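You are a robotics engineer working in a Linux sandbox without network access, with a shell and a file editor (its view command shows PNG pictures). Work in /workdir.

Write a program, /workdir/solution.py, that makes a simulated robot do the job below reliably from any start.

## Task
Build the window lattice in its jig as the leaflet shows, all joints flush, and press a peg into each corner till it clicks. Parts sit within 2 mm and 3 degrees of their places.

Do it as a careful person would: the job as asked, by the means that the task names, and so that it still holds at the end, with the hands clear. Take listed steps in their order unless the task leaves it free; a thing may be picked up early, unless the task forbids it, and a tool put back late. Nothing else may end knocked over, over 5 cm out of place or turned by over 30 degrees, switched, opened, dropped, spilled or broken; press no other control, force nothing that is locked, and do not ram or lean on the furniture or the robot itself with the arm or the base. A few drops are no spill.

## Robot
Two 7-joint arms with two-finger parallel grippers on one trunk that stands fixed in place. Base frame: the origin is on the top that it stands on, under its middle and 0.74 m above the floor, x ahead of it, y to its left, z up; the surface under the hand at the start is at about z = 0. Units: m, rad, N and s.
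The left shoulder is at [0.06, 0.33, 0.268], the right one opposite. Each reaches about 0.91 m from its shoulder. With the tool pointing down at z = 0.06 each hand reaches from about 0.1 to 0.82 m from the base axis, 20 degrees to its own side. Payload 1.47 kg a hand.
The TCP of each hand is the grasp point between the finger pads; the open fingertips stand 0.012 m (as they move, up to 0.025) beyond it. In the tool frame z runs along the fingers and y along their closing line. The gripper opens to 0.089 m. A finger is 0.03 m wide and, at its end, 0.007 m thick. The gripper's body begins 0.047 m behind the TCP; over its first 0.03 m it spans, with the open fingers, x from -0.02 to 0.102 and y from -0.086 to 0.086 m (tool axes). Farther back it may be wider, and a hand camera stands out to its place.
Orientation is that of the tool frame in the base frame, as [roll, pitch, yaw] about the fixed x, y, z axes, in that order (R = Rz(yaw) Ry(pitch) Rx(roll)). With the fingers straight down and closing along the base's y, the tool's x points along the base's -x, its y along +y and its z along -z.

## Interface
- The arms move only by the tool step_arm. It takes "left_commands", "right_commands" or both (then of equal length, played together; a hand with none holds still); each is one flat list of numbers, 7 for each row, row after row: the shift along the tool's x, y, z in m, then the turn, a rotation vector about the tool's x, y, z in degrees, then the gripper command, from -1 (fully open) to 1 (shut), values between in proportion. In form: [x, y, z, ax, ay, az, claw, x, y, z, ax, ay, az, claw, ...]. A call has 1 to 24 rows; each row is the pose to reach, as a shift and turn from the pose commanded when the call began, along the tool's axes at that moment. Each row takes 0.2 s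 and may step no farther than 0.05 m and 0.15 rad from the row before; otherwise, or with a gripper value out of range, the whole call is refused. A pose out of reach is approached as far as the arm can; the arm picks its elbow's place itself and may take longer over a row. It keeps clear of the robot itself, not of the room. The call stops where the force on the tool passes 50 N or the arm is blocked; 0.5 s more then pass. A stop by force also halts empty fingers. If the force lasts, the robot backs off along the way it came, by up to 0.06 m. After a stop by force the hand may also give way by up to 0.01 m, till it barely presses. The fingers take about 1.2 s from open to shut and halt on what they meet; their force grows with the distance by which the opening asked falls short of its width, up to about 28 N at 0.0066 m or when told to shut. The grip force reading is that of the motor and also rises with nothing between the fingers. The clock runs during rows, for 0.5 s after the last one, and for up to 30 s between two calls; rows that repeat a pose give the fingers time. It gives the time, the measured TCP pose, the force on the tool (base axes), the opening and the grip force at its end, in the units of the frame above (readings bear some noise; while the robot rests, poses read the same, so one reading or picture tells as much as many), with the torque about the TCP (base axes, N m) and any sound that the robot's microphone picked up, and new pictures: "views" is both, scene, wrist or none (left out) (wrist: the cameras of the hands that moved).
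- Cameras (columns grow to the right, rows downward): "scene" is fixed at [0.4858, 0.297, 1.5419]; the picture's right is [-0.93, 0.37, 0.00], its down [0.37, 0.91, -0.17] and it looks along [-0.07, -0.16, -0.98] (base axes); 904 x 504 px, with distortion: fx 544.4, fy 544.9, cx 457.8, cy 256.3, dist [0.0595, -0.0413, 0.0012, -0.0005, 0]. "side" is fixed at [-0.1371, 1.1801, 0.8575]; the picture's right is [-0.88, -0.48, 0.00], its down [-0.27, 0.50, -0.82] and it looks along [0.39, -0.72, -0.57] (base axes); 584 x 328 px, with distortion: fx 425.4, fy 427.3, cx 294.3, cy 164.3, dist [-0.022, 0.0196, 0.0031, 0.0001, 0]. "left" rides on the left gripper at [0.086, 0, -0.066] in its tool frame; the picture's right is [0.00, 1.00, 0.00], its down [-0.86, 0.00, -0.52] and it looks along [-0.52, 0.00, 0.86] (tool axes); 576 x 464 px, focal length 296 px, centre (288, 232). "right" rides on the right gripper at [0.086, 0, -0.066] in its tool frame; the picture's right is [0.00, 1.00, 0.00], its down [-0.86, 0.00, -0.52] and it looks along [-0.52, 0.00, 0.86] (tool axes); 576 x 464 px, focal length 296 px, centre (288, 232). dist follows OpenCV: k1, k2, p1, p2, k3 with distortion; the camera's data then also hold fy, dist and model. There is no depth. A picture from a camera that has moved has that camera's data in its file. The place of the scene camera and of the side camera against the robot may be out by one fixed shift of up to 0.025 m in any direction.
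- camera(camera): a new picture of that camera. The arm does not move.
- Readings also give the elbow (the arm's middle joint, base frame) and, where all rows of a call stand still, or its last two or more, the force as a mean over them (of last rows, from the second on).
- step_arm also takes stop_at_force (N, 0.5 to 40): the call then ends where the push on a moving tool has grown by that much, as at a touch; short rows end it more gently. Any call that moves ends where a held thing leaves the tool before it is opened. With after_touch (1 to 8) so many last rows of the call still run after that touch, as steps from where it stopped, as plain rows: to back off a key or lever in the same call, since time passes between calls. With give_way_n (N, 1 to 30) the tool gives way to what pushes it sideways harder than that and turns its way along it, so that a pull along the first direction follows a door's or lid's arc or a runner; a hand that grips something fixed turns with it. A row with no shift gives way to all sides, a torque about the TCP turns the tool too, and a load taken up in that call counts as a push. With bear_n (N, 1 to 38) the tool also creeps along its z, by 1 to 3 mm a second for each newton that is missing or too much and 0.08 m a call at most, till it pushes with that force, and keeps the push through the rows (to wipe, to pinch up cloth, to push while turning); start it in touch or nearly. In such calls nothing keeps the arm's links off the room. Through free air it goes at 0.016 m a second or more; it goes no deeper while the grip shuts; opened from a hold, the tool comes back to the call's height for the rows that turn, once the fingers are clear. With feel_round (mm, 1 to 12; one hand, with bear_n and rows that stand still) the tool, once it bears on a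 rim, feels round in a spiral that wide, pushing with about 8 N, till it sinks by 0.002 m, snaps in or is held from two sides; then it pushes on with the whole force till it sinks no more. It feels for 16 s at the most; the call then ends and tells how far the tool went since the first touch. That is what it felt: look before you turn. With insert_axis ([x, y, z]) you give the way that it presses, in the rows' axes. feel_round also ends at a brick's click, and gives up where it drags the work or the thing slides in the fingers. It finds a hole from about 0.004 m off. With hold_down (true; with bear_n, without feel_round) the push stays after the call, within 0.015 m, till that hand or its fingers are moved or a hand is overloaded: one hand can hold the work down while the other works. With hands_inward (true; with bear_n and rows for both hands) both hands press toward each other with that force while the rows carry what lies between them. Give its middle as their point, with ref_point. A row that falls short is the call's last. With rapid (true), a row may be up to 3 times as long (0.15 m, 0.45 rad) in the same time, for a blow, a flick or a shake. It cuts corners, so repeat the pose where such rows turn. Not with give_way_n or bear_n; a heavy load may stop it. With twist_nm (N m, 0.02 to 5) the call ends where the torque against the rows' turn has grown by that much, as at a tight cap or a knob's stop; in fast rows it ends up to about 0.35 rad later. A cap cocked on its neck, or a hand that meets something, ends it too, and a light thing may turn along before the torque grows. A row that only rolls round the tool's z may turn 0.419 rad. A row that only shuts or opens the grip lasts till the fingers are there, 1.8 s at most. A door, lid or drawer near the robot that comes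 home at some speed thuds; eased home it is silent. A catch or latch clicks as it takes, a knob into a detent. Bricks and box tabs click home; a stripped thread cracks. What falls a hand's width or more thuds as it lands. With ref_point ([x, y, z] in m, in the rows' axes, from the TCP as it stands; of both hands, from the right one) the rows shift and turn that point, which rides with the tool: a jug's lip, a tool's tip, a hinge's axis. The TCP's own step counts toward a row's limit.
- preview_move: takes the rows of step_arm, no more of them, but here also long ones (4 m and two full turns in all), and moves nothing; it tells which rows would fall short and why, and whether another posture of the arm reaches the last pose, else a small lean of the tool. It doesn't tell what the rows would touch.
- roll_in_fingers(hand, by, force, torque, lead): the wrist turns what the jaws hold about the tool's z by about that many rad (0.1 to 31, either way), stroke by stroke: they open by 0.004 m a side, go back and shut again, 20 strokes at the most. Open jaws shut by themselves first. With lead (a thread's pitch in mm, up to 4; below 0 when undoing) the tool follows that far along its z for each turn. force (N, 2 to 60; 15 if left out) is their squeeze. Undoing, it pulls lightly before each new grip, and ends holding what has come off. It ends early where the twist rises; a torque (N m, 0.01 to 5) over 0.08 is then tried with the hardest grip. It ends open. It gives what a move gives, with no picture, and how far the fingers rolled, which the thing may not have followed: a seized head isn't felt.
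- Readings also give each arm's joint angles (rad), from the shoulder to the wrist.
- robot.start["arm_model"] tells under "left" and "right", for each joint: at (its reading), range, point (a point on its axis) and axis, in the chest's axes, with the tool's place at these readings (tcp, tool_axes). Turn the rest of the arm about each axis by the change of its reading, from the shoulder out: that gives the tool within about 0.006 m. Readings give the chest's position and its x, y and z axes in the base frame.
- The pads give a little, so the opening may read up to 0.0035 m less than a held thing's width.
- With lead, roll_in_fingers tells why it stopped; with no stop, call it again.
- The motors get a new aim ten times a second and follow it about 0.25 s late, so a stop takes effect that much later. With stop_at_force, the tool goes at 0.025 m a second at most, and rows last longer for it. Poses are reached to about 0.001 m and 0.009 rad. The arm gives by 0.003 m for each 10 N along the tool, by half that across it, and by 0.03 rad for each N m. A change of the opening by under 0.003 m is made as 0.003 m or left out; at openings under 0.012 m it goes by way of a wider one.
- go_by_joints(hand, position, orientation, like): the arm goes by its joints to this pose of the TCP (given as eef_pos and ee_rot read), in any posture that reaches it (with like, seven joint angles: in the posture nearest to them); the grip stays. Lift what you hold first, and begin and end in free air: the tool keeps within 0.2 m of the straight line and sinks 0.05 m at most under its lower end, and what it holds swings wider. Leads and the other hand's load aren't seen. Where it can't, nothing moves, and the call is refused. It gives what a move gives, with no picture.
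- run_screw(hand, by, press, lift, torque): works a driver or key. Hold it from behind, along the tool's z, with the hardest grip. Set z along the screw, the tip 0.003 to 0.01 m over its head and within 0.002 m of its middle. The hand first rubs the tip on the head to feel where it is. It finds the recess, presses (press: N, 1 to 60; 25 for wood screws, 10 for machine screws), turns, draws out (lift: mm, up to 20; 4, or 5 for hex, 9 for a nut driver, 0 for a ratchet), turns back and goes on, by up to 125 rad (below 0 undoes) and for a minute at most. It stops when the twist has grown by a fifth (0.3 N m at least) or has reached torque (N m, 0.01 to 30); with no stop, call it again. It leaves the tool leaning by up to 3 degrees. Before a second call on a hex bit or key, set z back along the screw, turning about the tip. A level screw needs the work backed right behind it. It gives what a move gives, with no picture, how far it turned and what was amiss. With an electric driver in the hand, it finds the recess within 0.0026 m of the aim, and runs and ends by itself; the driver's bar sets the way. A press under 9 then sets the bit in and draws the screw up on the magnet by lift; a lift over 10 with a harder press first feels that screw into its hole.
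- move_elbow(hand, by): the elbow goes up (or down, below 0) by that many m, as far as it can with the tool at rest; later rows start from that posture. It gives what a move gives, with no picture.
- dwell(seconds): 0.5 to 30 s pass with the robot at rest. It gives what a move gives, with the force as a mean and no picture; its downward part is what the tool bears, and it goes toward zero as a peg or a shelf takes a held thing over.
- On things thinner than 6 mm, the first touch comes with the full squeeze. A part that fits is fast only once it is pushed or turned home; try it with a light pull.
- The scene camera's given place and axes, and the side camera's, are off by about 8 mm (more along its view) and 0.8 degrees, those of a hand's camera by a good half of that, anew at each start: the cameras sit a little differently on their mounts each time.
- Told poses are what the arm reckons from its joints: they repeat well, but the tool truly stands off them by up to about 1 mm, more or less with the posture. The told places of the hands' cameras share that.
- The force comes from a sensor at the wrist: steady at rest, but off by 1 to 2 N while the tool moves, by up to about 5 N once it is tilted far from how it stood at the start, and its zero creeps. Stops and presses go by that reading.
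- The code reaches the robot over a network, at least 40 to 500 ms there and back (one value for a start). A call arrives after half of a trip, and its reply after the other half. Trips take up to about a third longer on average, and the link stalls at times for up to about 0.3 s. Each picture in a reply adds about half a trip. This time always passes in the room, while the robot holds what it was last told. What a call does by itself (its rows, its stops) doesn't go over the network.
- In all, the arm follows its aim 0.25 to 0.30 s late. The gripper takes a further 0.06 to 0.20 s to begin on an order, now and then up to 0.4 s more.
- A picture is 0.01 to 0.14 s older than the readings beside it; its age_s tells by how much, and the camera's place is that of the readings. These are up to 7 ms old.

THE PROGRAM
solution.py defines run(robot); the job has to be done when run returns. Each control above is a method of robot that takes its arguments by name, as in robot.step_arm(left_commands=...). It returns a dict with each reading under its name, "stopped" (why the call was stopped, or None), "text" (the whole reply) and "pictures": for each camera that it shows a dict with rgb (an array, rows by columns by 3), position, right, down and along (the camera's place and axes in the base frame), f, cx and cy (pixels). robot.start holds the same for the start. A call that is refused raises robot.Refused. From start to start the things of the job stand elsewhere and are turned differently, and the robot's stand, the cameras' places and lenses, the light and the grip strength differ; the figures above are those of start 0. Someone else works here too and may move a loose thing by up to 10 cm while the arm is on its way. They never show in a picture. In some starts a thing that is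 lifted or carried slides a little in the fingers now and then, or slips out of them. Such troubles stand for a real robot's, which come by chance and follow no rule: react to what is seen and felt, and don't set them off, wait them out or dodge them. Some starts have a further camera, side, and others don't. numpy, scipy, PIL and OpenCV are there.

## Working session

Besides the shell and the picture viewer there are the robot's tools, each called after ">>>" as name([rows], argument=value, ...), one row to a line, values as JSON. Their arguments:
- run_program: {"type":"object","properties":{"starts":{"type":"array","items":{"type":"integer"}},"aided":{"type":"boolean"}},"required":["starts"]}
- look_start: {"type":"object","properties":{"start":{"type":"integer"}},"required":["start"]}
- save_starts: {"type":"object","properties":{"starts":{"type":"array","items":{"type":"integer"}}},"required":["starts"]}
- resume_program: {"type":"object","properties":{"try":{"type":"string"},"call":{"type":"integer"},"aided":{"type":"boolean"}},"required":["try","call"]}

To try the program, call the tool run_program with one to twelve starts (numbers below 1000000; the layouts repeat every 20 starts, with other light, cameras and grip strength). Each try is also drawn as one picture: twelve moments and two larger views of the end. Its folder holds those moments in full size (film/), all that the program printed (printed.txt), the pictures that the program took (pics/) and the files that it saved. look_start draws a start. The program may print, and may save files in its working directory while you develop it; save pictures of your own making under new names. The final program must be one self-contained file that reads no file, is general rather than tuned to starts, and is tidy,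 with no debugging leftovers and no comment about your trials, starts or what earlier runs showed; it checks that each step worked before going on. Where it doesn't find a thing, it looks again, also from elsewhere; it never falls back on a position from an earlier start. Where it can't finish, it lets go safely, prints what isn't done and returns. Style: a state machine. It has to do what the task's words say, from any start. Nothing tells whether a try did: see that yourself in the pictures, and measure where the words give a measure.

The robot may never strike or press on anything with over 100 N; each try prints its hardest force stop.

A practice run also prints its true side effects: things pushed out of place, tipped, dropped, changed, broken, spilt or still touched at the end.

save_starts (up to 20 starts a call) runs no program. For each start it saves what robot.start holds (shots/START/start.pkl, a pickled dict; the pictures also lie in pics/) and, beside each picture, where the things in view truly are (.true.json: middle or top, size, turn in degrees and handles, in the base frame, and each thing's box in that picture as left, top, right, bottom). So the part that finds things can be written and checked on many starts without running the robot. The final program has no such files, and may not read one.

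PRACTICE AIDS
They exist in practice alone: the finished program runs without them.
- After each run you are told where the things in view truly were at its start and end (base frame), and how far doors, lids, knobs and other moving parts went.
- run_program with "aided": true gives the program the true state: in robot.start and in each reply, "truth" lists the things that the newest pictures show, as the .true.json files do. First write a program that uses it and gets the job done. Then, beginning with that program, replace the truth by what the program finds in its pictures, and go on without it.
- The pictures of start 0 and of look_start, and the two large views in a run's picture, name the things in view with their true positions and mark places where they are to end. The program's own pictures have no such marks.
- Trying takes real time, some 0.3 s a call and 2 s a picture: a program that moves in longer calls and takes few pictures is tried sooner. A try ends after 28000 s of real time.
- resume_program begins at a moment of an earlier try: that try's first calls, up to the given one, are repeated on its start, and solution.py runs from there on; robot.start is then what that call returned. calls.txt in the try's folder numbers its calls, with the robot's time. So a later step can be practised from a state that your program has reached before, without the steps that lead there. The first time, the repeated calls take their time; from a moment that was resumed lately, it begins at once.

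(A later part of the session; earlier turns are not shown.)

```bash
cd /workdir && sed -n 1,290p src/g_job.py
```

```text
# ---------------------------------------------------------------- the state machine

CARRY_HEIGHT = 0.062
SETBACKS_PER_PART = 8


class State(Enum):
    FIND_JIG = auto()
    CALIBRATE = auto()
    CHOOSE = auto()
    FIND_BAR = auto()
    PICK_BAR = auto()
    FREE_BAR = auto()
    TURN_BAR = auto()
    CARRY_BAR = auto()
    SEAT_BAR = auto()
    PRESS_BAR = auto()
    FIND_PEG = auto()
    LAY_OUT_PEG = auto()
    CHECK_PEG = auto()
    PICK_PEG = auto()
    CARRY_PEG = auto()
    SET_PEG = auto()
    PRESS_PEG = auto()
    RECOVER = auto()
    FINISH = auto()


class Job:
    """Each state has a method of its name, which returns the next state or raises Setback."""

    def __init__(self, robot):
        self.robot = robot
        readings = dict(robot.start)
        self.left, self.right = (Arm(robot, name, readings) for name in ("left", "right"))
        self.arm = self.left
        self.state = State.FIND_JIG
        self.centre = (self.left.pose + self.right.pose)[:3, 3] * (0.5, 0.5, 0)
        self.bars_to_lay = [(kind, offset) for kind in KINDS for offset in kind.seats]
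        self.laid = []
        self.corners_to_peg = list(product(STILE.seats, RAIL.seats))
        self.part = None  # the Sighting of the part in work
        self.views = []  # the close views of it
        self.held = None  # its pose in the tool's frame while it is gripped
        self.goal = None  # a bar's seat in the jig's frame
        self.bench = None  # where pegs are laid out
        self.tried = []  # poses of parts and grips that have come to nothing
        self.setbacks = 0

    def run(self):
        while self.state is not None:
            trace("STATE", self.state.name)
            try:
                self.state = getattr(self, self.state.name.lower())()
            except (Setback, self.robot.Refused) as setback:
                print(f"{self.state.name}: {setback}")
                self.setbacks += 1
                self.state = State.FINISH if self.state is State.RECOVER else State.RECOVER

    @property
    def kind(self):
        return self.bars_to_lay[0][0]

    @property
    def other_arm(self):
        return self.left if self.arm is self.right else self.right

    @property
    def corner(self):
        y, x = self.corners_to_peg[0]
        return np.array([x, y, LATTICE_TOP])

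    def use(self, arm):
        if arm is not self.arm:
            self.arm.park()
            self.arm = arm

    def survey(self, aside):
        """A view from high up, that far to the arm's side of the jig."""
        side = self.arm.side
        eye = (0.35 + 0.03 * (self.setbacks % 3), self.centre[1] + side * aside, 0.45)
        self.arm.travel(eye_at(eye, side * 90 * DEG, 22 * DEG))
        return self.arm.look()

    def look_closely(self, target, height, yaws):
        """Takes two views of the target, apart along the first yaw that is in reach, if any is."""
        arm = self.arm
        toward_room = X * np.sign(self.centre[0] + 0.03 - target[0])
        for retreat, yaw in product((0, 0.04, 0.08, 0.12), yaws):
            above = pose_at(target * (1, 1, 0) + retreat * toward_room, yaw)
            first, second = (eye_at(apply(above, (height * out, 0, height)), yaw, tilt * DEG)
                             for out, tilt in ((0.18, 33), (-0.22, 15)))
            if arm.approach(first, second):
                self.views = [arm.look()]
                arm.move(second)
                self.views.append(arm.look())
                return True
        return False

    def tries_at(self, pose):
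        return sum(np.less(gap(pose, other), (6 * MM, 15 * DEG)).all() for other in self.tried)

    def check_grip(self, width):
        if abs(self.arm.opening - width) > 3.5 * MM:
            raise Setback("the fingers don't hold the part")

    def let_go(self):
        self.arm.grip(self.arm.opening + 7 * MM)
        self.arm.trust_reading(1)
        self.held = None

    def part_done(self):
        self.setbacks = 0
        return State.CHOOSE

    # the jig

    def find_jig(self):
        if self.setbacks:
            views = [self.survey(aside) for aside in (0.25, 0)]
        else:
            views = [View(picture) for picture in self.robot.start["pictures"].values()]
        rough = spot_jig(views)
        if rough is None:
            raise Setback("the jig wasn't found")
        self.centre = rough[:3, 3]
        return State.CALIBRATE

    def calibrate(self):
        """One arm looks at the jig from four sides and touches its plate."""
        self.use(self.right if self.right.jig is None else self.left)
        arm, views = self.arm, []
        arm.table_tone = table_tone(self.survey(0.33))
        height = 0.3 + 0.015 * (self.setbacks % 4)
        for yaw, tilt, aside in ((0, 20, 0.05), (90, 20, 0), (180, 15, 0.09), (180, 15, -0.09)):
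            yaw, tilt = arm.side * yaw * DEG, tilt * DEG
            arm.travel(eye_at(apply(pose_at(self.centre, yaw), (-0.05, arm.side * aside, height)), yaw, tilt))
            views.append(arm.look())
        result = calibrate(views)
        if result is None:
            raise Setback("the jig wasn't made out")
        mount, jig = result
        trace("jig", jig[:3, 3] / MM, angles_of(jig) / DEG, "mount", step_of(mount) / MM)
        arm.grip(0)
        arm.move(jig @ tool_at((0, 0, PLATE_TOP + FINGER_REACH + 0.01), np.pi))
        if not arm.feel(-0.02 * Z, 4):
            raise Setback("the jig's plate wasn't felt")
        error = arm.pose[2, 3] - PLATE_TOP - FINGER_REACH
        trace("height error", error / MM)
        arm.height_error += error
        arm.aim = shifted(arm.aim, -error * Z)
        arm.mount, arm.jig, self.centre = mount, jig, jig[:3, 3]
        return self.part_done()

    def choose(self):
        if self.left.jig is None:
            return State.FIND_JIG if self.setbacks else State.CALIBRATE
        if self.bars_to_lay:
            self.use(self.right if self.kind.upper else self.left)
            return State.FIND_BAR
        if self.corners_to_peg:
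            self.use(self.left)
            return State.FIND_PEG
        return State.FINISH

    # the bars

    def is_built_in(self, pose):
        """Whether a bar seen at that pose is one that was laid, or one of the jig's combs."""
        pose = inv(self.arm.jig) @ pose
        fixed = [kind.seat(offset) for kind, offset in self.laid] + [RAIL.seat(s * 0.138) for s in (1, -1)]
        return any(same_bar(pose, other) for other in fixed) and pose[2, 3] < LATTICE_TOP

    def find_bar(self):
        """Finds the loose bar nearest to the jig. After a setback, it may lie on the jig itself."""
        arm, kind = self.arm, self.kind
        searches = [(0.4, 0.08)] * bool(self.setbacks) + list(product((0.7, 0.4), (0.33, 0.48)))
        for least, aside in searches:
            view = self.survey(aside)
            bars = [make_out_bar([view], kind, stripe, view.eye, 0.75) for stripe in stripes(view, kind)
                    if in_the_open(apply(stripe, [-0.04 * X, 0.04 * X]), arm.jig).any()]
            trace("survey", *(f"{bar.pose[:3, 3] / MM} {bar.mark:.2f}/{bar.kind.turns}" for bar in bars))
            bars = [bar for bar in bars if bar.mark > least and not self.is_built_in(bar.pose)]
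            for bar in sorted(bars, key=lambda bar: abs(bar.pose[1, 3] - self.centre[1])):
                yaw = wrap(angles_of(bar.pose)[0] + 90 * DEG, arm.side * 110 * DEG, np.pi)
                if self.look_closely(bar.pose[:3, 3], 0.275, (yaw, yaw + np.pi)):
                    self.part = make_out_bar(self.views, kind, bar.pose, view.eye, 0.93)
                    trace("fine", self.part.pose[:3, 3] / MM, angles_of(self.part.pose) / DEG, self.part.mark, self.part.kind.turns)
                    if self.part.mark > 0.6 and not self.is_built_in(self.part.pose):
                        return State.PICK_BAR
        raise Setback(f"no {kind.name} was found")

    def pick_bar(self):
        arm, kind = self.arm, self.part.kind
        width = 2 * kind.half_size[1]
        for grip, bar in sorted(bar_grips(arm, self.part, self.views), key=lambda option: self.tries_at(option[0])):
            above, near = (grip @ pose_at(-distance * Z) for distance in (0.09, 0.025))
            if arm.approach(above, grip, opening=width + 9 * MM + 0.015 * gap(bar, self.part.pose)[1]):
                break
        else:
            raise Setback(f"the {kind.name} is out of reach")
        self.tried.append(grip)
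        if arm.feel(0.065 * grip[:3, 2], 4):
            return State.FREE_BAR
        check = fit([arm.look()], kind.outline, self.part.pose, FLAT / 3, (6, 4, 3, 2))
        trace("check", step_of(inv(self.part.pose) @ check.pose) / MM, check.support)
        if check.share(abs(kind.outline[:, 1, 0]) > 0.9) < 0.75:
            raise Setback(f"the {kind.name} is no longer where it was")
        arm.settle(near)
        if arm.feel(0.025 * grip[:3, 2], 4):
            if gap(arm.pose, grip)[0] > kind.grip_depth - 8 * MM:
                return State.FREE_BAR
            arm.move(arm.aim @ pose_at(-1.5 * MM * Z))
        arm.grip(0)
        self.held = inv(arm.pose) @ bar @ pose_at(roll=kind.turns * 90 * DEG)
        self.check_grip(width)
        self.tried.pop()
        return State.TURN_BAR if kind.turns else State.CARRY_BAR

    def free_bar(self):
        """The hand had no room at the bar: the shut fingers drag it over the table to its freer side."""
        arm, bar = self.arm, self.part.pose
        _, half_width, top = self.part.kind.half_size
        if bar[2, 3] < top + 5 * MM:
            strip = level_grid((-0.08, half_width + 4 * MM), (0.08, half_width + 0.02), top, 3 * MM).reshape(-1, 3)
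            side = min((1, -1), key=lambda s: clutter(self.views, apply(bar, strip * (1, s, 1))))
            spot = bar @ pose_at((0, side * 2 * MM, top), roll=inward_roll(arm, bar))
            above = min((spot @ tool_at(FINGER_REACH * Z, turn) for turn in (0, np.pi)), key=arm.twist)
            above = shifted(above, 0.015 * Z + bar[:3, 0] * (bar[:3, 0] @ (arm.off_foot(bar, 0.23) - bar)[:3, 3]))
            if arm.approach(shifted(above, 0.04 * Z), above, opening=0) and arm.feel(-0.06 * Z, 3):
                arm.play(arm.path([shifted(arm.aim, side * 0.014 * bar[:3, 1])], 2 * MM, 0.05), bear_n=4)
                arm.trust_reading(1)
        raise Setback(f"the fingers had no room at the {self.kind.name}")

    def turn_bar(self):
        """Gives a toppled bar a quarter turn: the hands lean apart and one passes it to the other."""
        giver, taker = self.arm, self.other_arm
        place = pose_at((self.centre[0], 0, 0.17))
        level = tool_at((0, 0, 0), -giver.side * 90 * DEG)
        level = shifted(level, -apply(level, self.held[:3, 3]))
        # The bar's top has to face the hand that takes it. Upside down, it is passed twice.
        facing = round((level @ self.held)[0, 2])
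        lean = pose_at(pitch=(10 - 45 * (facing or 1)) * DEG)
        grip = (grip_on(self.kind, -0.027 if self.kind.upper else -0.044) if facing
                else grip_on(replace(self.kind, turns=1), -0.075))
        grip = pose_at(yaw=giver.side * 90 * DEG) @ grip
        give, take = place @ lean @ level, place @ lean @ pose_at(pitch=(facing or 1) * 90 * DEG) @ grip
        lifted = at_height(giver.aim @ self.held, place[2, 3])
        giver.move(*(bar @ inv(self.held) for bar in (lifted, place @ shifted(lifted, -lifted[:3, 3]))), speed=0.1)
        giver.straighten()
        giver.move(place @ level, give, speed=0.1)
        giver.settle(give)
        try:
            if not taker.approach(take @ pose_at(-0.05 * Z), take, opening=0.05):
                raise Setback(f"the other hand can't reach the {self.kind.name}")
            taker.feel(0.05 * take[:3, 2], 6)
            taker.grip(0)
            if taker.opening < 8 * MM:
                raise Setback(f"the other hand missed the {self.kind.name}")
        except Setback:
            taker.park()
            giver.move(place @ level, speed=0.1)
            raise
        self.arm, self.held = taker, inv(taker.pose) @ giver.pose @ self.held
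        giver.grip(0.045)
        giver.move(giver.aim @ pose_at(-0.06 * Z))
        giver.park()
        taker.move(place @ grip, speed=0.1)
        return State.CARRY_BAR if facing else State.TURN_BAR

    def carry_bar(self):
        """Carries the bar low, turns it beside the jig and brings it over its seat."""
        arm, tool = self.arm, inv(self.held)
        seats = [self.kind.seat(self.bars_to_lay[0][1]) @ pose_at(yaw=turn) for turn in (0, np.pi)]
        self.goal = min(seats, key=lambda seat: gap(arm.aim, arm.jig @ seat @ tool)[1]
                        + 0.3 * arm.twist(arm.jig @ seat @ tool) ** 2)
        lifted = shifted(arm.aim @ self.held, 0.02 * Z)
        height = max(lifted[2, 3], CARRY_HEIGHT)
        seat = at_height(arm.jig @ self.goal, CARRY_HEIGHT)
        yaw, aside = angles_of(lifted)[0], lifted[1, 3] - self.centre[1]
        abreast, beside = (self.centre + (0, y, height) for y in (aside, np.clip(aside, -0.28, 0.28)))
        way_out = [at_height(lifted, height), pose_at(abreast, *angles_of(lifted)), pose_at(beside, yaw)]
        way_in = [pose_at(beside, angles_of(seat)[0]), shifted(seat, (beside - seat[:3, 3]) * Y), seat]
        arm.move(*(bar @ tool for bar in way_out), speed=0.1)
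        arm.straighten()
        arm.move(*(bar @ tool for bar in way_in), speed=0.1)
        self.check_grip(2 * self.kind.half_width)
        return State.SEAT_BAR
```

```bash
cd /workdir && sed -n 290,520p src/g_job.py; cat dev/wrap.py; cat summ.py
```

```text
        return State.SEAT_BAR

    def seat_bar(self):
        arm, kind = self.arm, self.kind
        view = arm.look()
        bar = fit_held_bar(view, kind, view.tool @ self.held)
        jig = refit_jig(view, arm.jig, self.laid, [(kind, bar.pose)])
        trace("held", step_of(inv(view.tool @ self.held) @ bar.pose) / MM, bar.support, "jig", step_of(inv(arm.jig @ self.goal) @ jig.pose @ self.goal) / MM, jig.support)
        self.held = inv(view.tool) @ bar.pose
        seated = (jig.pose if jig.support > 0.6 else arm.jig) @ self.goal @ inv(self.held)
        rise = (LATTICE_TOP if kind.upper else COMB_TOP) - PLATE_TOP + 5 * MM
        arm.move(at_height(seated, arm.aim[2, 3]), shifted(seated, rise * Z), speed=0.05)
        arm.settle(shifted(seated, rise * Z))
        arm.feel(-(rise + 3 * MM) * Z, 8)
        trace("proud", step_of(inv(seated) @ arm.pose) / MM)
        if arm.pose[2, 3] - seated[2, 3] > 5.5 * MM:
            arm.play([arm.aim] * 2, bear_n=8, feel_round=6)
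            trace("felt", step_of(inv(seated) @ arm.pose) / MM)
        self.let_go()
        return State.PRESS_BAR

    def press_bar(self):
        """Presses near both ends of the bar with shut fingers, and measures that it is flush."""
        arm = self.arm
        flush = LATTICE_TOP + FINGER_REACH
        arm.rise(flush + 0.02)
        arm.asked_opening = 0
        yaw = wrap(angles_of(self.goal)[0], yaw_of(arm.aim), np.pi)
        for along in (0.082, -0.082):
            above = at_height(arm.jig @ tool_at(apply(self.goal, along * X), yaw), flush + 0.025)
            arm.move(at_height(arm.aim, above[2, 3]), above)
            arm.feel(-0.035 * Z, 15)
            if MM < arm.pose[2, 3] - flush < 9 * MM:
                arm.press(35, lambda: arm.pose[2, 3] - flush < 0.5 * MM)
            trace("pressed", (arm.pose[2, 3] - flush) / MM)
            if not -2 * MM < arm.pose[2, 3] - flush < MM:
                raise Setback(f"the {self.kind.name} isn't flush")
        self.laid.append(self.bars_to_lay.pop(0))
        return self.part_done()

    # the pegs

    def examine_peg(self, spot, eye):
        """Looks closely at a spot. Returns whether a peg is there."""
        if not self.look_closely(spot, 0.19, np.array([90, 45, 135, 180, 270, 315]) * DEG):
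            return False
        view = self.views[-1]
        leads = [(spot, eye)] + [(s, view.eye) for s in dark_spots(view) if norm((s - spot)[:2]) < 0.03]
        self.part = max((make_out_peg(self.views, *lead) for lead in leads[:3]), key=lambda peg: peg.mark)
        trace("peg", self.part.pose[:3, 3] / MM, angles_of(self.part.pose) / DEG, self.part.mark)
        return self.part.mark > 0.7

    def choose_bench(self, view):
        """A bare place beside the jig with room for the slanted hand; the peg's tip faces the jig."""
        places = [pose_at(self.centre + (x, y, HEAD_RADIUS), -90 * DEG)
                  for x in (0.06, 0.03, 0.09, 0, -0.03, -0.06) for y in (0.23, 0.2, 0.26)]
        floor = level_grid((-0.13, -0.05), (0.04, 0.05), -HEAD_RADIUS, 4 * MM).reshape(-1, 3)
        self.bench = min(places, key=lambda place: round(clutter([view], apply(place, floor)), 2))

    def find_peg(self):
        """Finds the loose peg nearest to the jig."""
        for least, aside in product((0.82, 0.6), (0.33, 0.48, 0.08)):
            view = self.survey(aside)
            if aside == 0.33:
                self.choose_bench(view)
            pegs = [make_out_peg([view], spot, view.eye) for spot in dark_spots(view)
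                    if spot[0] > 0 and in_the_open(spot, self.arm.jig)
                    and abs(spot - self.centre)[:2].max() > JIG_HALF[1]]
            pegs.sort(key=lambda peg: -peg.mark)
            trace("survey", *(f"{peg.pose[:3, 3] / MM} {peg.mark:.2f}" for peg in pegs[:6]))
            spots = [peg.pose[:3, 3] for peg in pegs[:5] if peg.mark > least]
            for spot in sorted(spots, key=lambda s: self.tries_at(pose_at(s)) + norm(s - self.bench[:3, 3])):
                self.tried.append(pose_at(spot))
                if self.examine_peg(spot, view.eye):
                    return State.PICK_PEG if self.part.pose[2, 0] < -0.98 else State.LAY_OUT_PEG
        raise Setback("no peg was found")

    def take_peg(self, grips):
        """Closes the fingers on the peg with the first of the grips that is in reach."""
        arm = self.arm
        for grip, width in sorted(grips, key=lambda option: self.tries_at(option[0])):
            above = shifted(grip, 0.045 * Z)
            if arm.approach(above, grip, opening=width + 8 * MM):
                break
        else:
            raise Setback("the peg is out of reach")
        self.tried.append(grip)
        view = arm.look()
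        check = fit([view], peg_outline, self.part.pose, leeway(1, (0.1, 0.5, 2)), (6, 4, 3, 2))
        trace("check", step_of(inv(self.part.pose) @ check.pose) / MM, check.support, peg_mark(view, check.pose))
        if peg_mark(view, check.pose) < 0.4:
            raise Setback("the peg is no longer where it was")
        arm.settle(above)
        if arm.feel(-0.045 * Z, 4):
            if arm.pose[2, 3] - grip[2, 3] > 4 * MM:
                raise Setback("the fingers met something beside the peg")
            arm.move(shifted(arm.aim, MM * Z))
        arm.grip(0)
        self.held = inv(arm.pose) @ self.part.pose
        self.held[1, 3] *= width > 2 * HEAD_RADIUS
        self.check_grip(width)
        self.tried.pop()

    def lay_out_peg(self):
        """Lays the peg on the bench: the right way round, if the hand could take it from straight above."""
        arm, peg = self.arm, self.part.pose
        self.take_peg(peg_grips(arm, peg, self.views))
        tilt = PEG_TILT if peg[2, 0] > 0.9 else tilt_of(arm.aim)
        yaw = yaw_of(arm.aim) + angles_of(self.bench)[0] - angles_of(peg)[0]
        down = tool_at((0, 0, 0), yaw if abs(tilt) < 0.1 else np.sign(tilt) * 90 * DEG, tilt)
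        down = shifted(down, self.bench[:3, 3] - apply(down, self.held[:3, 3]))
        lifted, above = shifted(arm.aim, 0.045 * Z), shifted(down, 0.05 * Z)
        clear = arm.off_foot(lifted, 0.3)
        arm.move(lifted, clear, tool_at(clear[:3, 3], yaw_of(clear)), speed=0.12)
        arm.straighten()
        arm.move(tool_at(above[:3, 3], yaw_of(above)), above, shifted(down, 0.016 * Z), speed=0.12)
        arm.feel(-0.02 * Z, 3)
        self.let_go()
        return State.CHECK_PEG

    def check_peg(self):
        if not self.examine_peg(self.bench[:3, 3], self.bench[:3, 3] + Z):
            raise Setback("the peg isn't where it was laid")
        if gap(self.part.pose, self.bench)[1] > 30 * DEG:
            raise Setback("the peg doesn't lie the right way round yet")
        return State.PICK_PEG

    def pick_peg(self):
        """Takes the peg by its head in such a way that the hand can hold it tip down."""
        peg = self.part.pose
        if peg[2, 0] < -0.98:
            self.take_peg(peg_grips(self.arm, peg, self.views))
        else:
            grip = pose_at((*peg[:2, 3], 0), angles_of(peg)[0] + np.pi) @ low_grip(PEG_TILT)
            self.take_peg([(grip, 2 * HEAD_RADIUS)])
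        return State.CARRY_PEG

    def peg_upright(self, tip, yaw):
        """The tool pose that holds the peg tip down, with its tip at that place."""
        axis = self.held[:3, 0]
        tool = tool_at((0, 0, 0), yaw, -np.arctan2(axis[0], axis[2]))
        return shifted(tool, tip - apply(tool @ self.held, PEG_TIP * X))

    def carry_peg(self):
        """Turns the peg upright over the bench and carries it along a rail to its corner."""
        arm = self.arm
        arm.move(shifted(arm.aim, 0.06 * Z), speed=0.1)
        hole = self.corner + 0.02 * Z
        tips = [(*self.bench[:2, 3], hole[2]), *apply(arm.jig, [(hole[0], max(STILE.seats), hole[2]), hole])]
        for yaw in (90, 45, 20, 135, 180, 270):
            way = [self.peg_upright(tip, yaw * DEG) for tip in tips]
            if all(map(arm.suits, way)) and arm.can_reach(*way, shifted(way[-1], -0.035 * Z)):
                arm.move(*way, speed=0.15)
                self.check_grip(2 * HEAD_RADIUS)
                return State.SET_PEG
        raise Setback("the corner is out of reach")

    def set_peg(self):
        arm = self.arm
        view = arm.look()
        peg = fit([view], peg_outline, view.tool @ self.held, leeway((2, 0.5, 0.3), (0.1, 0.5, 0.5)), (8, 5, 3, 2))
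        jig = refit_jig(view, arm.jig, self.laid)
        trace("held", step_of(inv(view.tool @ self.held) @ peg.pose) / MM, peg.support, "jig", (apply(jig.pose, self.corner) - apply(arm.jig, self.corner)) / MM, jig.support)
        self.held = inv(view.tool) @ peg.pose
        entry = self.peg_upright(apply(jig.pose, self.corner), yaw_of(arm.aim))
        for offset in ((0, 0), (2, 0), (-2, 0), (0, 2), (0, -2), (4, 0), (-4, 0)):
            above = shifted(entry, apply(pose_at(yaw=yaw_of(entry)), (*offset, 4)) * MM)
            arm.move(at_height(arm.aim, above[2, 3]), above, speed=0.05)
            arm.settle(above)
            arm.feel(-0.015 * Z, 4)
            self.check_grip(2 * HEAD_RADIUS)
            trace("depth", offset, (entry[2, 3] - arm.pose[2, 3]) / MM)
            if entry[2, 3] - arm.pose[2, 3] > 5 * MM:
                self.let_go()
                trace("look", arm.look().opening)
                return State.PRESS_PEG
        raise Setback("the peg doesn't find its hole")

    def press_peg(self):
        """Presses on the peg's head with shut fingers till it clicks."""
        arm = self.arm
        home = apply(arm.jig, self.corner + (PEG_SHOULDER - PEG_CROWN + FINGER_REACH) * Z)
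        above = tool_at(home + 0.025 * Z, yaw_of(arm.aim))
        arm.move(at_height(arm.aim, above[2, 3]), speed=0.08)
        arm.asked_opening, arm.heard = 0, ""
        arm.move(above)
        if not arm.feel(-0.03 * Z, 4):
            raise Setback("the peg isn't in its hole")
        trace("touched", (arm.pose[2, 3] - home[2]) / MM)
        arm.press(41, arm.heard_click)
        trace("pressed", (arm.pose[2, 3] - home[2]) / MM, arm.heard_click())
        if arm.heard_click() or abs(arm.pose[2, 3] - home[2]) < MM:
            arm.play([shifted(arm.aim, -2.5 * MM * Z)])
            self.corners_to_peg.pop(0)
            return self.part_done()
        self.setbacks += 1
        return State.PRESS_PEG if self.setbacks < SETBACKS_PER_PART else State.FINISH

    # setbacks and the end

    def recover(self):
        """Sets down whatever is held and clears the hand, so that the part can be looked for afresh."""
        arm = self.arm
        trace("look", arm.look().opening)
        if self.held is not None:
            if arm.opening > 5 * MM:
                with suppress(Setback):
                    arm.feel(-arm.aim[2, 3] * Z, 3)
            self.let_go()
        arm.rise(TRAVEL_HEIGHT)
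        trace("look", arm.look().opening)
        return State.CHOOSE if self.setbacks < SETBACKS_PER_PART else State.FINISH

    def finish(self):
        for arm in (self.arm, self.other_arm):
            try:
                arm.park()
            except (Setback, self.robot.Refused) as setback:
                print(f"FINISH: {setback}")
        undone = [f"the {kind.name} at {offset / MM:+.0f} mm" for kind, offset in self.bars_to_lay]
        undone += [f"the peg at ({x / MM:+.0f}, {y / MM:+.0f}) mm" for y, x in self.corners_to_peg]
        print("Not done: " + ", ".join(undone) if undone else "The lattice is built and pegged.")


def run(robot):
    Job(robot).run()


# ---- development wrapper
import io as _io, pickle as _pickle, traceback as _tb, sys as _sys
np.set_printoptions(suppress=True,precision=2,linewidth=200)
class _Spy:
    def __init__(s,robot):
        s._r=robot; s.start=robot.start; s.Refused=robot.Refused; s.log=[]; s.n=0; s.views=[]; s.f=open('trace.txt','w'); s.truth=None
    def __getattr__(s,name):
        fn=getattr(s._r,name)
        def call(**kw):
            r=fn(**kw); s.n+=1
            fr=_sys._getframe(1); names=[]
            while fr and len(names)<5: names.append(fr.f_code.co_name); fr=fr.f_back
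            who='<'.join(n for n in names if n not in('play','run','_run','_look'))
            if r.get('truth'): s.truth=r['truth']
            h='left' if 'left_commands' in kw or kw.get('hand')=='left' else 'right'
            if h+'_eef_pos' in r:
                extra=[l for l in r['text'].split('\n') if not l.startswith(('t:','left_','right_','chest')) and 'joints allow' not in l and 'stops so far' not in l]
                a=angles_of(pose_at((0,0,0),*r[h+'_ee_rot'][::-1])@FINGERS_DOWN)/DEG
                print(s.n,who,h[0],r['t'],np.round(np.array(r[h+'_eef_pos'])*1e3,1).tolist(),np.round(a,1).tolist(),'F',r[h+'_force'],r[h+'_ft_torque'],'w',r[h+'_gripper_width'],r[h+'_finger_force'],'q',np.round(r[h+'_joint angles'],1).tolist(),{k:v for k,v in kw.items() if 'commands' not in k} or '',' '.join(extra).replace('the force on the tool changed by as much as was asked','force').split('; the commanded')[0],file=s.f,flush=True)
            else: print(s.n,who,name,kw.get('camera',''),f'view {len(s.views)}' if name=='camera' else r['text'],file=s.f,flush=True)
            s.who=who
            return r
        return call
_run=run
def _ids(spy,j): return {**{c.__name__:c for c in (Sighting,View,Kind,Fit)},'robot':spy,'L':j.left,'R':j.right,**{k.name:k for k in KINDS},**{s.name:s for s in State}}
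def run(robot):
    spy=_Spy(robot); look=Arm.look
    def _look(self):
        v=look(self)
        spy.views.append(dict(tag=f'{spy.n} {spy.who}',cam=self.name,pic=dict(rgb=np.uint8(v.rgb)),told=v.told,mount=self.mount,tool=v.tool,opening=v.opening,focal=v.focal,truth=spy.truth,jig=getattr(self,'jig',None),dz=self.height_error,tone=self.table_tone))
        return v
    Arm.look=_look
    global print
    import builtins
    def print(*a,**k):
        builtins.print(*a,**k)
        if 'file' not in k: builtins.print('  >>',*a,file=spy.f,flush=True)
    snaps=[]
    def _trace(*a):
        builtins.print('  ..',*[round(float(x),2) if isinstance(x,(float,np.floating)) else x for x in a],*([f'@{spy.n}'] if a[0]=='STATE' else []),file=spy.f,flush=True)
        if a[0]=='STATE':
            try:
                j=_sys._getframe(1).f_locals['self']; b=_io.BytesIO(); pk=_pickle.Pickler(b); ids={id(v):k for k,v in _ids(spy,j).items()}; pk.persistent_id=lambda o: ids.get(id(o))
                pk.dump(({k:v for k,v in j.__dict__.items() if k!='views'},{k:v for k,v in j.left.__dict__.items() if k not in('readings','heard')},{k:v for k,v in j.right.__dict__.items() if k not in('readings','heard')})); snaps.append((spy.n,a[1],b.getvalue()))
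            except Exception as e: builtins.print('snap failed',e,file=spy.f)
    globals()['trace']=_trace
    try:
        if 'RESUME' in globals():
            spy.n,name,blob=RESUME; j=Job(spy); up=_pickle.Unpickler(_io.BytesIO(blob)); up.persistent_load=_ids(spy,j).get
            for o,d in zip((j,j.left,j.right),up.load()): o.__dict__.update(d)
            j.state=State[name]
            experiment(j) if 'experiment' in globals() else j.run()
        else: _run(spy)
    finally:
        _pickle.dump(snaps,open('snaps.pkl','wb'))
        _pickle.dump(spy.views,open('log.pkl','wb')); Arm.look=look
import json,glob,pickle,sys
def things(s):
    out={}
    for f in glob.glob(f'shots/{s}/pics/*.true.json'):
        for t in json.load(open(f))['things']:
            out[(t['name'],tuple(t.get('centre',t.get('top',[]))))]=t
    return list(out.values())
if __name__=='__main__':
  for s in map(int,sys.argv[1:]):
    print('start',s)
    for t in sorted(things(s),key=lambda t:t['centre'][1]):
        print('  ',t['name'][:13].ljust(13),*t['centre'],'|',*t['size'],'|',t['yaw'],t['tilt'],{k:v for k,v in t.items() if k not in('name','centre','size','yaw','tilt','foot_top_z','box')} or '')
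```

```bash
cd /workdir && ls runs | tail -20 && cat tr.sh && cat dev/ed.py && cat dev/x_drop.py && grep -n '>>' runs/021_start89/trace.txt | head -30; cat dev/arms.py
```

```text
018_start60
018_start62
018_start69
018_start71
018_start72
018_start73
018_start74
018_start76
018_start77
018_start78
018_start79
019_start74
020_start80
020_start81
020_start85
020_start89
021_start80
021_start81
021_start85
021_start89
#!/bin/bash
# tr.sh RUN PATTERN before after [width] [count]
grep -m${6:-1} -B$3 -A$4 -- "$2" /workdir/runs/$1/trace.txt | sed "s/{'hand[^}]*}//; s/\] \[[^]]*\] w /] w /; s/ q \[[^]]*\]//; s/<<genexpr>//; s/{'stop_at_force': /{/; s/ (left hand)//; s/ (right hand)//; s/preview_move //" | grep -v "every row is in reach" | cut -c1-${5:-200}
class F:
    def __init__(s,p): s.p='/workdir/'+p; s.s=open(s.p).read()
    def rep(s,a,b):
        assert s.s.count(a)==1,(s.s.count(a),a)
        s.s=s.s.replace(a,b); s.save()
    def between(s,a,b,new):
        i=s.s.index(a); j=s.s.index(b,i) if b else len(s.s); s.s=s.s[:i]+new+s.s[j:]; s.save()
    def save(s): open(s.p,'w').write(s.s)

# torture test: lets parts fall on purpose
def run(robot):
    rng=np.random.default_rng(int(robot.start['pictures']['left']['rgb'].sum())%100000)
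    j=Job(robot); play=Arm.play; plan={'left':None,'part':None}
    def myplay(arm,poses,**o):
        part=(len(j.bars_to_lay),len(j.corners_to_peg))
        if j.state in (State.CARRY_BAR,) and plan['part']!=part:
            plan['part']=part; u=rng.random()
            plan['left']=-1 if u<0.35 else int(rng.integers(4,50 if j.kind.upper else 24)) if u<0.8 else None
        if j.state is State.CARRY_BAR and plan['left'] is not None:
            n=plan['left']
            if n<len(poses):
                plan['left']=None
                if n<0:
                    up=at_height(arm.aim,0.085); up=tool_at(up[:3,3],yaw_of(up),0,rng.choice([-1,1])*rng.uniform(25,50)*DEG*(abs(up[1,3]-j.centre[1])<0.33 or 0.3))
                    play(arm,arm.path([at_height(arm.aim,0.085),up],0.02,0.1))
                elif n: play(arm,poses[:n])
                arm.asked_opening=0.06; play(arm,[arm.aim]); arm.asked_opening=0; play(arm,[arm.aim])
                raise Setback(f'TEST DROP {n}')
            plan['left']-=len(poses)
        return play(arm,poses,**o)
    Arm.play=myplay
    j.corners_to_peg=[]
    j.run()
93:  >> CARRY_BAR: the left hand fell short
126:  >> PICK_BAR: the stile is no longer where it was
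155:  >> PICK_BAR: the stile is out of reach
182:  >> PICK_BAR: the stile is out of reach
209:  >> PICK_BAR: the stile is out of reach
236:  >> PICK_BAR: the stile is out of reach
263:  >> PICK_BAR: the stile is out of reach
290:  >> PICK_BAR: the stile is out of reach
303:  >> Not done: the stile at -110 mm, the stile at +110 mm, the lower bar at -54 mm, the lower bar at +0 mm, the lower bar at +54 mm, the rail at +112 mm, the rail at -112 mm, the cross bar at +66 mm, the cross bar at -66 mm, the cross bar at +22 mm, the cross bar at -22 mm
from off import *
class R:
    class Refused(Exception): pass
    def __init__(s,n=0): s.start=pickle.load(open(f'/workdir/shots/{n}/start.pkl','rb'))
def job(n=0,centre=(0.373,-0.03,0)):
    j=Job(R(n)); j.centre=np.array(centre); j.left.jig=j.right.jig=pose_at(centre); return j
```

```bash
cd /workdir && ./tr.sh 021_start89 "fell short" 32 66 230
```

```text
54 myplay<grip<calibrate l 57.2 [306.4, 109.7, 213.7] [180.0, 15.1, -0.2] F [-0.2, 0.1, -0.2] w 0.0 23.1  
55 myplay<move<calibrate l 58.8 [323.3, 19.4, 47.2] [180.0, -0.2, -0.1] F [0.2, -0.6, 0.2] w 0.0 22.3  
56 myplay<feel<calibrate l 60.5 [323.2, 19.6, 36.4] [180.0, -0.1, 0.1] F [0.0, -0.1, 0.3] w 0.0 22.4 {4} stopped in row 6: force
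  .. height error -0.6
  .. STATE CHOOSE @56
  .. STATE FIND_BAR @56
57 myplay<move<rise<approach l 62.5 [323.2, 20.2, 179.4] [180.0, -0.0, 0.1] F [0.1, -0.4, -0.1] w 0.0 22.8  
58 swing<approach<travel<survey<find_bar l 66.6 [350.1, 405.0, 356.1] [90.1, 21.9, 0.0] F [0.1, -0.1, 0.1] w 0.0 23.1  
59 myplay<grip<approach<travel l 68.5 [350.2, 405.1, 356.0] [90.1, 21.9, 0.0] F [0.0, -0.1, 0.2] w 0.0883 0.0  
61 myplay<move<approach<travel l 69.6 [350.2, 405.1, 356.0] [90.1, 21.9, 0.0] F [0.1, -0.1, 0.1] w 0.0883 0.0  
62 look<survey<find_bar camera left view 10
  .. survey [326.63 265.27   8.28] 0.75/0 [152.46 189.25  10.5 ] 0.89/0 [ 77.8  195.68  35.62] 0.28/0
63 swing<approach<look_closely<find_bar l 77.8 [155.2, 103.6, 179.5] [-87.9, 32.7, 0.1] F [0.1, -0.1, -0.3] w 0.0883 0.2  
65 myplay<move<approach<look_closely l 78.8 [155.8, 104.2, 172.0] [-87.9, 32.8, 0.0] F [-0.2, -0.3, -0.1] w 0.0883 0.0  
66 look<look_closely<find_bar camera left view 11
67 myplay<move<look_closely<find_bar l 80.3 [152.5, 184.0, 188.1] [-87.8, 14.9, -0.1] F [0.0, -0.7, 0.0] w 0.0883 0.1  
68 look<look_closely<find_bar camera left view 12
  .. fine [152.14 189.69  10.14] [ 2.09 -0.13 -0.05] 0.79 0
  .. STATE PICK_BAR @68
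69 swing<approach<pick_bar l 85.2 [237.7, 192.5, 179.5] [-177.9, 0.2, -0.1] F [-0.1, -0.1, 0.0] w 0.0883 0.1  
70 myplay<grip<approach<pick_bar l 86.8 [237.8, 192.4, 179.5] [-177.9, 0.3, -0.1] F [0.0, -0.2, -0.1] w 0.0305 0.0  
72 myplay<move<approach<pick_bar l 88.0 [237.9, 193.3, 119.2] [-177.9, 0.2, -0.1] F [-0.3, -0.3, -0.2] w 0.0305 0.1  
73 myplay<feel<pick_bar l 92.6 [238.3, 192.8, 54.7] [-177.9, 0.2, -0.1] F [0.2, -0.3, 0.0] w 0.0305 0.0 {4} 
74 look<pick_bar camera left view 13
  .. check [ 0.94 -0.3   0.02 -0.    0.05 -0.14] 0.87
75 myplay<feel<pick_bar l 94.9 [238.2, 192.8, 29.4] [-177.9, 0.2, -0.1] F [-0.2, -0.3, 0.1] w 0.0305 0.1 {4} 
76 myplay<grip<pick_bar l 96.4 [238.2, 192.8, 29.4] [-178.0, 0.3, -0.1] F [0.0, -0.2, -0.2] w 0.0219 27.3  
  .. STATE CARRY_BAR @76
77 myplay<move<carry_bar l 100.5 [238.2, 192.8, 84.4] [-177.7, 0.2, 25.3] F [0.1, -0.1, -0.3] w 0.0219 28.0  left hand out of reach, approached as far as the arm can: row 9 (row 9: the arm would meet the robot's body; short by 0.0
  >> CARRY_BAR: the left hand fell short
  .. STATE RECOVER @77
78 look<recover camera left view 14
  .. look 0.02
79 myplay<feel<recover l 104.9 [237.7, 192.6, 31.1] [-177.6, 0.2, 25.2] F [-0.6, 0.1, 0.6] w 0.0219 28.2 {3} stopped in row 18: force
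80 myplay<grip<let_go<recover l 105.8 [238.2, 193.4, 31.2] [-178.1, 0.2, 25.2] F [-0.3, -0.5, 0.4] w 0.0292 0.0  
81 myplay<move<rise<recover l 106.8 [238.2, 201.0, 47.3] [-178.1, 0.2, 25.3] F [-0.1, 0.0, 0.0] w 0.0292 0.2  left hand out of reach, approached as far as the arm can: row 2 (row 2: the arm would meet the robot's body; short by 0.
82 look<recover camera left view 15
  .. look 0.03
  .. STATE CHOOSE @82
  .. STATE FIND_BAR @82
83 myplay<move<rise<approach l 107.7 [238.2, 201.5, 49.1] [-178.2, 0.3, 25.3] F [0.2, -0.2, 0.1] w 0.0292 0.1  left hand out of reach, approached as far as the arm can: row 1 (row 1: the arm would meet the robot's body; short by 0
84 swing<approach<travel<survey<find_bar l 111.0 [380.4, 154.3, 355.9] [89.9, 22.0, -0.1] F [-0.1, -0.3, 0.3] w 0.0292 0.2  
85 myplay<grip<approach<travel l 112.8 [379.3, 154.6, 355.8] [89.9, 22.1, -0.1] F [-0.2, -0.1, 0.2] w 0.0888 0.1  
87 myplay<move<approach<travel l 113.9 [379.3, 154.6, 355.7] [90.0, 22.1, -0.1] F [0.0, -0.4, 0.1] w 0.0888 0.1  
88 look<survey<find_bar camera left view 16
  .. survey [152.95 179.35  11.36] 0.88/0 [336.26 312.57   8.7 ] 0.84/0 [254.39 321.05  24.45] 0.38/0 [152.91 179.36  11.28] 0.88/0
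89 swing<approach<look_closely<find_bar l 121.6 [157.9, 93.7, 179.2] [-87.0, 33.0, -0.2] F [0.0, -0.6, 0.0] w 0.0888 0.1  
91 myplay<move<approach<look_closely l 122.6 [158.2, 93.9, 172.3] [-87.0, 33.0, -0.3] F [-0.1, -0.5, -0.1] w 0.0888 0.1  
92 look<look_closely<find_bar camera left view 17
93 myplay<move<look_closely<find_bar l 123.9 [153.0, 174.6, 187.8] [-86.5, 14.6, 0.1] F [-0.3, -0.5, -0.4] w 0.0888 0.1  
94 look<look_closely<find_bar camera left view 18
  .. fine [152.71 179.95  10.26] [ 3.57 -0.1  -0.06] 0.85 0
  .. STATE PICK_BAR @94
95 swing<approach<pick_bar l 128.1 [152.2, 179.9, 179.6] [-176.5, 0.2, 0.1] F [-0.1, -0.7, 0.3] w 0.0888 0.0  
96 myplay<grip<approach<pick_bar l 129.7 [152.2, 179.9, 179.5] [-176.5, 0.2, 0.1] F [-0.2, -0.5, 0.1] w 0.0308 0.0  
98 myplay<move<approach<pick_bar l 130.9 [152.6, 180.3, 119.1] [-176.4, 0.2, 0.1] F [-0.3, -0.6, 0.2] w 0.0308 0.1  
99 myplay<feel<pick_bar l 135.7 [152.5, 179.9, 54.5] [-176.5, 0.2, 0.1] F [0.2, -0.5, 0.0] w 0.0308 0.1 {4} 
100 look<pick_bar camera left view 19
  .. check [ 1.01 -0.   -0.01 -0.    0.02 -0.36] 0.0
  >> PICK_BAR: the stile is no longer where it was
  .. STATE RECOVER @100
101 look<recover camera left view 20
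  .. look 0.03
102 myplay<move<rise<recover l 137.7 [152.4, 180.1, 179.9] [-176.5, 0.3, 0.3] F [0.1, -0.2, 0.0] w 0.0308 0.0  
103 look<recover camera left view 21
  .. look 0.03
  .. STATE CHOOSE @103
  .. STATE FIND_BAR @103
104 swing<approach<travel<survey<find_bar l 142.2 [410.4, 155.0, 355.5] [89.9, 21.7, 0.1] F [0.0, -0.1, 0.4] w 0.0308 0.0  
105 myplay<grip<approach<travel l 143.8 [410.3, 155.1, 356.0] [89.9, 21.7, 0.0] F [-0.4, -0.2, 0.3] w 0.0883 0.0  
107 myplay<move<approach<travel l 144.8 [410.3, 155.1, 356.0] [89.9, 21.7, 0.0] F [-0.4, -0.1, 0.2] w 0.0883 0.0  
108 look<survey<find_bar camera left view 22
  .. survey [110.29 241.96  11.97] 0.91/0 [336.34 312.01   9.56] 0.45/0
109 swing<approach<look_closely<find_bar l 148.3 [220.1, 325.5, 179.8] [94.0, 32.9, -0.3] F [0.0, -0.4, 0.4] w 0.0883 0.1  
110 can_reach<approach<look_closely<find_bar  left hand would fall short: row 2, 3, 4 (row 2: the arm would meet the robot's body; short by 0.041 m and 0.0 rad; no clear posture reaches the last pose from here)
111 swing<approach<look_closely<find_bar l 155.1 [116.3, 156.6, 179.0] [-85.9, 33.1, -0.1] F [-0.3, -0.4, -0.2] w 0.0883 0.0  
112 can_reach<approach<look_closely<find_bar  left hand would fall short: row 3 (row 3: the arm would meet the robot's body; short by 0.033 m and 0.122 rad; no clear posture reaches the last pose from here; it does with the tool t
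113 swing<approach<look_closely<find_bar l 161.8 [220.2, 326.7, 179.7] [94.1, 33.0, 0.2] F [0.0, 0.0, 0.3] w 0.0883 0.0  
114 can_reach<approach<look_closely<find_bar  left hand would fall short: row 2, 3 (row 2: the arm would meet the robot's body; short by 0.058 m and 0.0 rad; no clear posture reaches the last pose from here; it does with the tool 
115 swing<approach<look_closely<find_bar l 168.4 [156.2, 156.5, 179.4] [-86.1, 33.1, 0.2] F [-0.1, -0.2, -0.1] w 0.0883 0.0  
117 myplay<move<approach<look_closely l 169.5 [156.4, 156.3, 172.3] [-86.1, 33.1, 0.1] F [-0.3, -0.4, 0.1] w 0.0883 0.1  
118 look<look_closely<find_bar camera left view 23
119 myplay<move<look_closely<find_bar l 171.6 [150.7, 236.8, 188.5] [-86.0, 15.1, 0.1] F [-0.2, -0.4, 0.1] w 0.0883 0.1  
120 look<look_closely<find_bar camera left view 24
  .. fine [109.84 242.47  10.79] [ 4.04 -0.18 -0.05] 0.7 0
  .. STATE PICK_BAR @120
  >> PICK_BAR: the stile is out of reach
  .. STATE RECOVER @120
121 look<recover camera left view 25
  .. look 0.09
122 look<recover camera left view 26
```

```bash
cd /workdir && for d in runs/014_* runs/015_* runs/017_* runs/018_*; do echo "== $d: $(grep -h '>>' $d/trace.txt | cut -c6-70 | sort | uniq -c | tr '\n' ';')"; done; grep -h -i "left the\|leaves\|slip\|thud" runs/01[4-8]*/trace.txt | cut -c1-60,200-330 | head -20
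```

```text
== runs/014_start1:       2 CARRY_BAR: the left hand didn't get there (stopped in row 5 (left;      1 FIND_PEG: the left hand didn't get there (stopped in row 7 (left ;      1 FINISH: the left hand fell short;      1 PICK_BAR: the stile is no longer where it was;      1 RECOVER: the left hand fell short;
== runs/014_start2:       3 FIND_BAR: no rail was found;      1 SEAT_BAR: the left hand didn't get there (stopped in row 1 (left ;      1 left to lay: 5 to peg: 4;
== runs/014_start3:       1 FINISH: the left hand fell short;      1 LAY_OUT_PEG: the left hand fell short;      1 PICK_BAR: the cross bar is no longer where it was;      1 RECOVER: the left hand fell short;
== runs/014_start4:       3 CARRY_BAR: the right hand didn't get there (stopped in row 5 (rig;      1 CARRY_PEG: the left hand didn't get there (stopped in row 20 (lef;      1 FIND_PEG: the left hand didn't get there (stopped in row 7 (left ;      1 FINISH: the left hand fell short;      1 PICK_BAR: the rail is no longer where it was;      1 PICK_PEG: the peg is out of reach;      1 RECOVER: the left hand fell short;
== runs/014_start5:       1 left to lay: 0 to peg: 0;
== runs/014_start6:       1 left to lay: 0 to peg: 0;
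== runs/015_start1:       1 CARRY_BAR: the left hand didn't get there (stopped in row 7 (left;      1 CARRY_BAR: the right hand didn't get there (stopped in row 5 (rig;      1 CHECK_PEG: the peg isn't where it was laid;      1 The lattice is built and pegged.;
== runs/015_start10:       1 CARRY_BAR: the right hand didn't get there (stopped in row 10 (ri;      1 CARRY_BAR: the right hand didn't get there (stopped in row 4 (rig;      1 CARRY_PEG: the corner is out of reach;      1 PICK_BAR: the fingers met something beside the cross bar;      1 The lattice is built and pegged.;
== runs/015_start15:       1 CARRY_PEG: the left hand didn't get there (stopped in row 10 (lef;      1 The lattice is built and pegged.;
== runs/015_start2:       9 LAY_OUT_PEG: the peg is out of reach;      1 Not done: the peg at (-112, +110) mm;
== runs/015_start3:       1 CARRY_BAR: the right hand didn't get there (stopped in row 6 (rig;      1 LAY_OUT_PEG: the left hand didn't get there (stopped in row 11 (l;      1 PICK_BAR: the lower bar is no longer where it was;      1 The lattice is built and pegged.;
== runs/015_start4:       1 CARRY_BAR: the left hand didn't get there (stopped in row 5 (left;      1 PICK_BAR: the stile is no longer where it was;      1 The lattice is built and pegged.;
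== runs/015_start7:       1 PRESS_BAR: the stile isn't flush;      1 The lattice is built and pegged.;
== runs/015_start8:       1 CARRY_BAR: the right hand didn't get there (stopped in row 9 (rig;      1 CHECK_PEG: the peg isn't where it was laid;      1 The lattice is built and pegged.;
== runs/017_start2:       1 0.024   30   116  118  112  105  108  121  143 ["rm would meet th;      1 0.024   45    89   95   99  100  103  104  135 ["m would meet the;      1 0.024   57    86   91   96   99  100  103  128 ['aches the last p;      1 0.024   66    85   90   95   98   99  101  120 ['eaches the last ;      1 0.024   74    84   90   95   96   99  100  112 ['ches the last po;      1 0.041   30   116  118  112  108  110  124  160 ["m would meet the;      1 0.041   45    86   96  103  105  108  112  140 ["m would meet the;      1 0.041   57    84   92  100  103  105  109  130 ['ches the last po;      1 0.041   66    82   91   99  103  104  108  121 ["m would meet the;      1 0.041   74    81   90   98  103  104  108  114 ['aches the last p;
== runs/018_start60:       1 PICK_BAR: the lower bar is no longer where it was;      1 The lattice is built and pegged.;
== runs/018_start62:       3 FIND_BAR: no rail was found;      1 Not done: the rail at -112 mm, the cross bar at +66 mm, the cross;      1 PICK_BAR: the rail is no longer where it was;      4 PICK_BAR: the rail is out of reach;
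== runs/018_start69:       1 CARRY_BAR: the left hand didn't get there (stopped in row 10 (lef;      1 CARRY_BAR: the left hand didn't get there (stopped in row 7 (left;      1 LAY_OUT_PEG: the left hand fell short;      1 The lattice is built and pegged.;
== runs/018_start71:       1 CARRY_PEG: the left hand didn't get there (stopped in row 19 (lef;      1 The lattice is built and pegged.;
== runs/018_start72:       1 CARRY_BAR: the right hand didn't get there (stopped in row 5 (rig;      1 PICK_BAR: the rail is no longer where it was;      1 PRESS_BAR: the rail isn't flush;      1 TURN_BAR: the other hand can't take the rail;      1 The lattice is built and pegged.;
== runs/018_start73:       1 The lattice is built and pegged.;
== runs/018_start74:       1 CARRY_BAR: the right hand didn't get there (stopped in row 11 (ri;      1 Not done: the cross bar at -22 mm, the peg at (+112, -110) mm, th;      1 PICK_BAR: the cross bar is no longer where it was;      6 TURN_BAR: the other hand can't take the cross bar;
== runs/018_start76:       1 CARRY_BAR: the right hand didn't get there (stopped in row 9 (rig;      1 CARRY_PEG: the left hand didn't get there (stopped in row 3 (left;      1 The lattice is built and pegged.;
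== runs/018_start77:       3 PICK_BAR: the fingers met something beside the stile;      1 PICK_BAR: the stile is no longer where it was;      1 The lattice is built and pegged.;
== runs/018_start78:       5 LAY_OUT_PEG: the fingers met something beside the peg;      1 The lattice is built and pegged.;
== runs/018_start79:       1 PICK_BAR: the lower bar is no longer where it was;      1 The lattice is built and pegged.;
119 move<carry_bar l 151.9 [322.8, 159.9, 81.3] [180.0, -0.0ng left the tool
  >> CARRY_BAR: the left hand didn't get there (stopped in r
236 move<carry_bar l 339.1 [323.6, 172.4, 83.5] [-179.9, 0.1left the tool
  >> CARRY_BAR: the left hand didn't get there (stopped in r
170 move<seat_bar l 270.2 [372.5, -30.3, 81.3] [-179.8, -0.1thing left the tool
  >> SEAT_BAR: the left hand didn't get there (stopped in ro
258 move<carry_bar r 386.1 [349.5, -320.2, 85.3] [180.0, -0.ing left the tool
  >> CARRY_BAR: the right hand didn't get there (stopped in 
330 move<carry_bar r 492.2 [349.6, -364.0, 80.8] [176.8, 0.2 thing left the tool
  >> CARRY_BAR: the right hand didn't get there (stopped in 
386 move<carry_bar r 577.3 [343.1, -400.0, 80.1] [180.0, -0.held thing left the tool
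  >> CARRY_BAR: the right hand didn't get there (stopped in 
583 move<carry_peg l 882.8 [402.5, 123.3, 94.4] [135.0, -33.ld thing left the tool
  >> CARRY_PEG: the left hand didn't get there (stopped in r
106 move<carry_bar l 143.2 [323.2, 80.8, 81.5] [180.0, 0.3,  left the tool
  >> CARRY_BAR: the left hand didn't get there (stopped in r
340 move<carry_bar r 528.1 [350.2, -358.7, 81.3] [-177.1, 0.d thing left the tool
  >> CARRY_BAR: the right hand didn't get there (stopped in 
356 move<carry_bar r 585.6 [395.1, -407.6, 81.2] [-168.6, 0. thing left the tool
  >> CARRY_BAR: the right hand didn't get there (stopped in 
```

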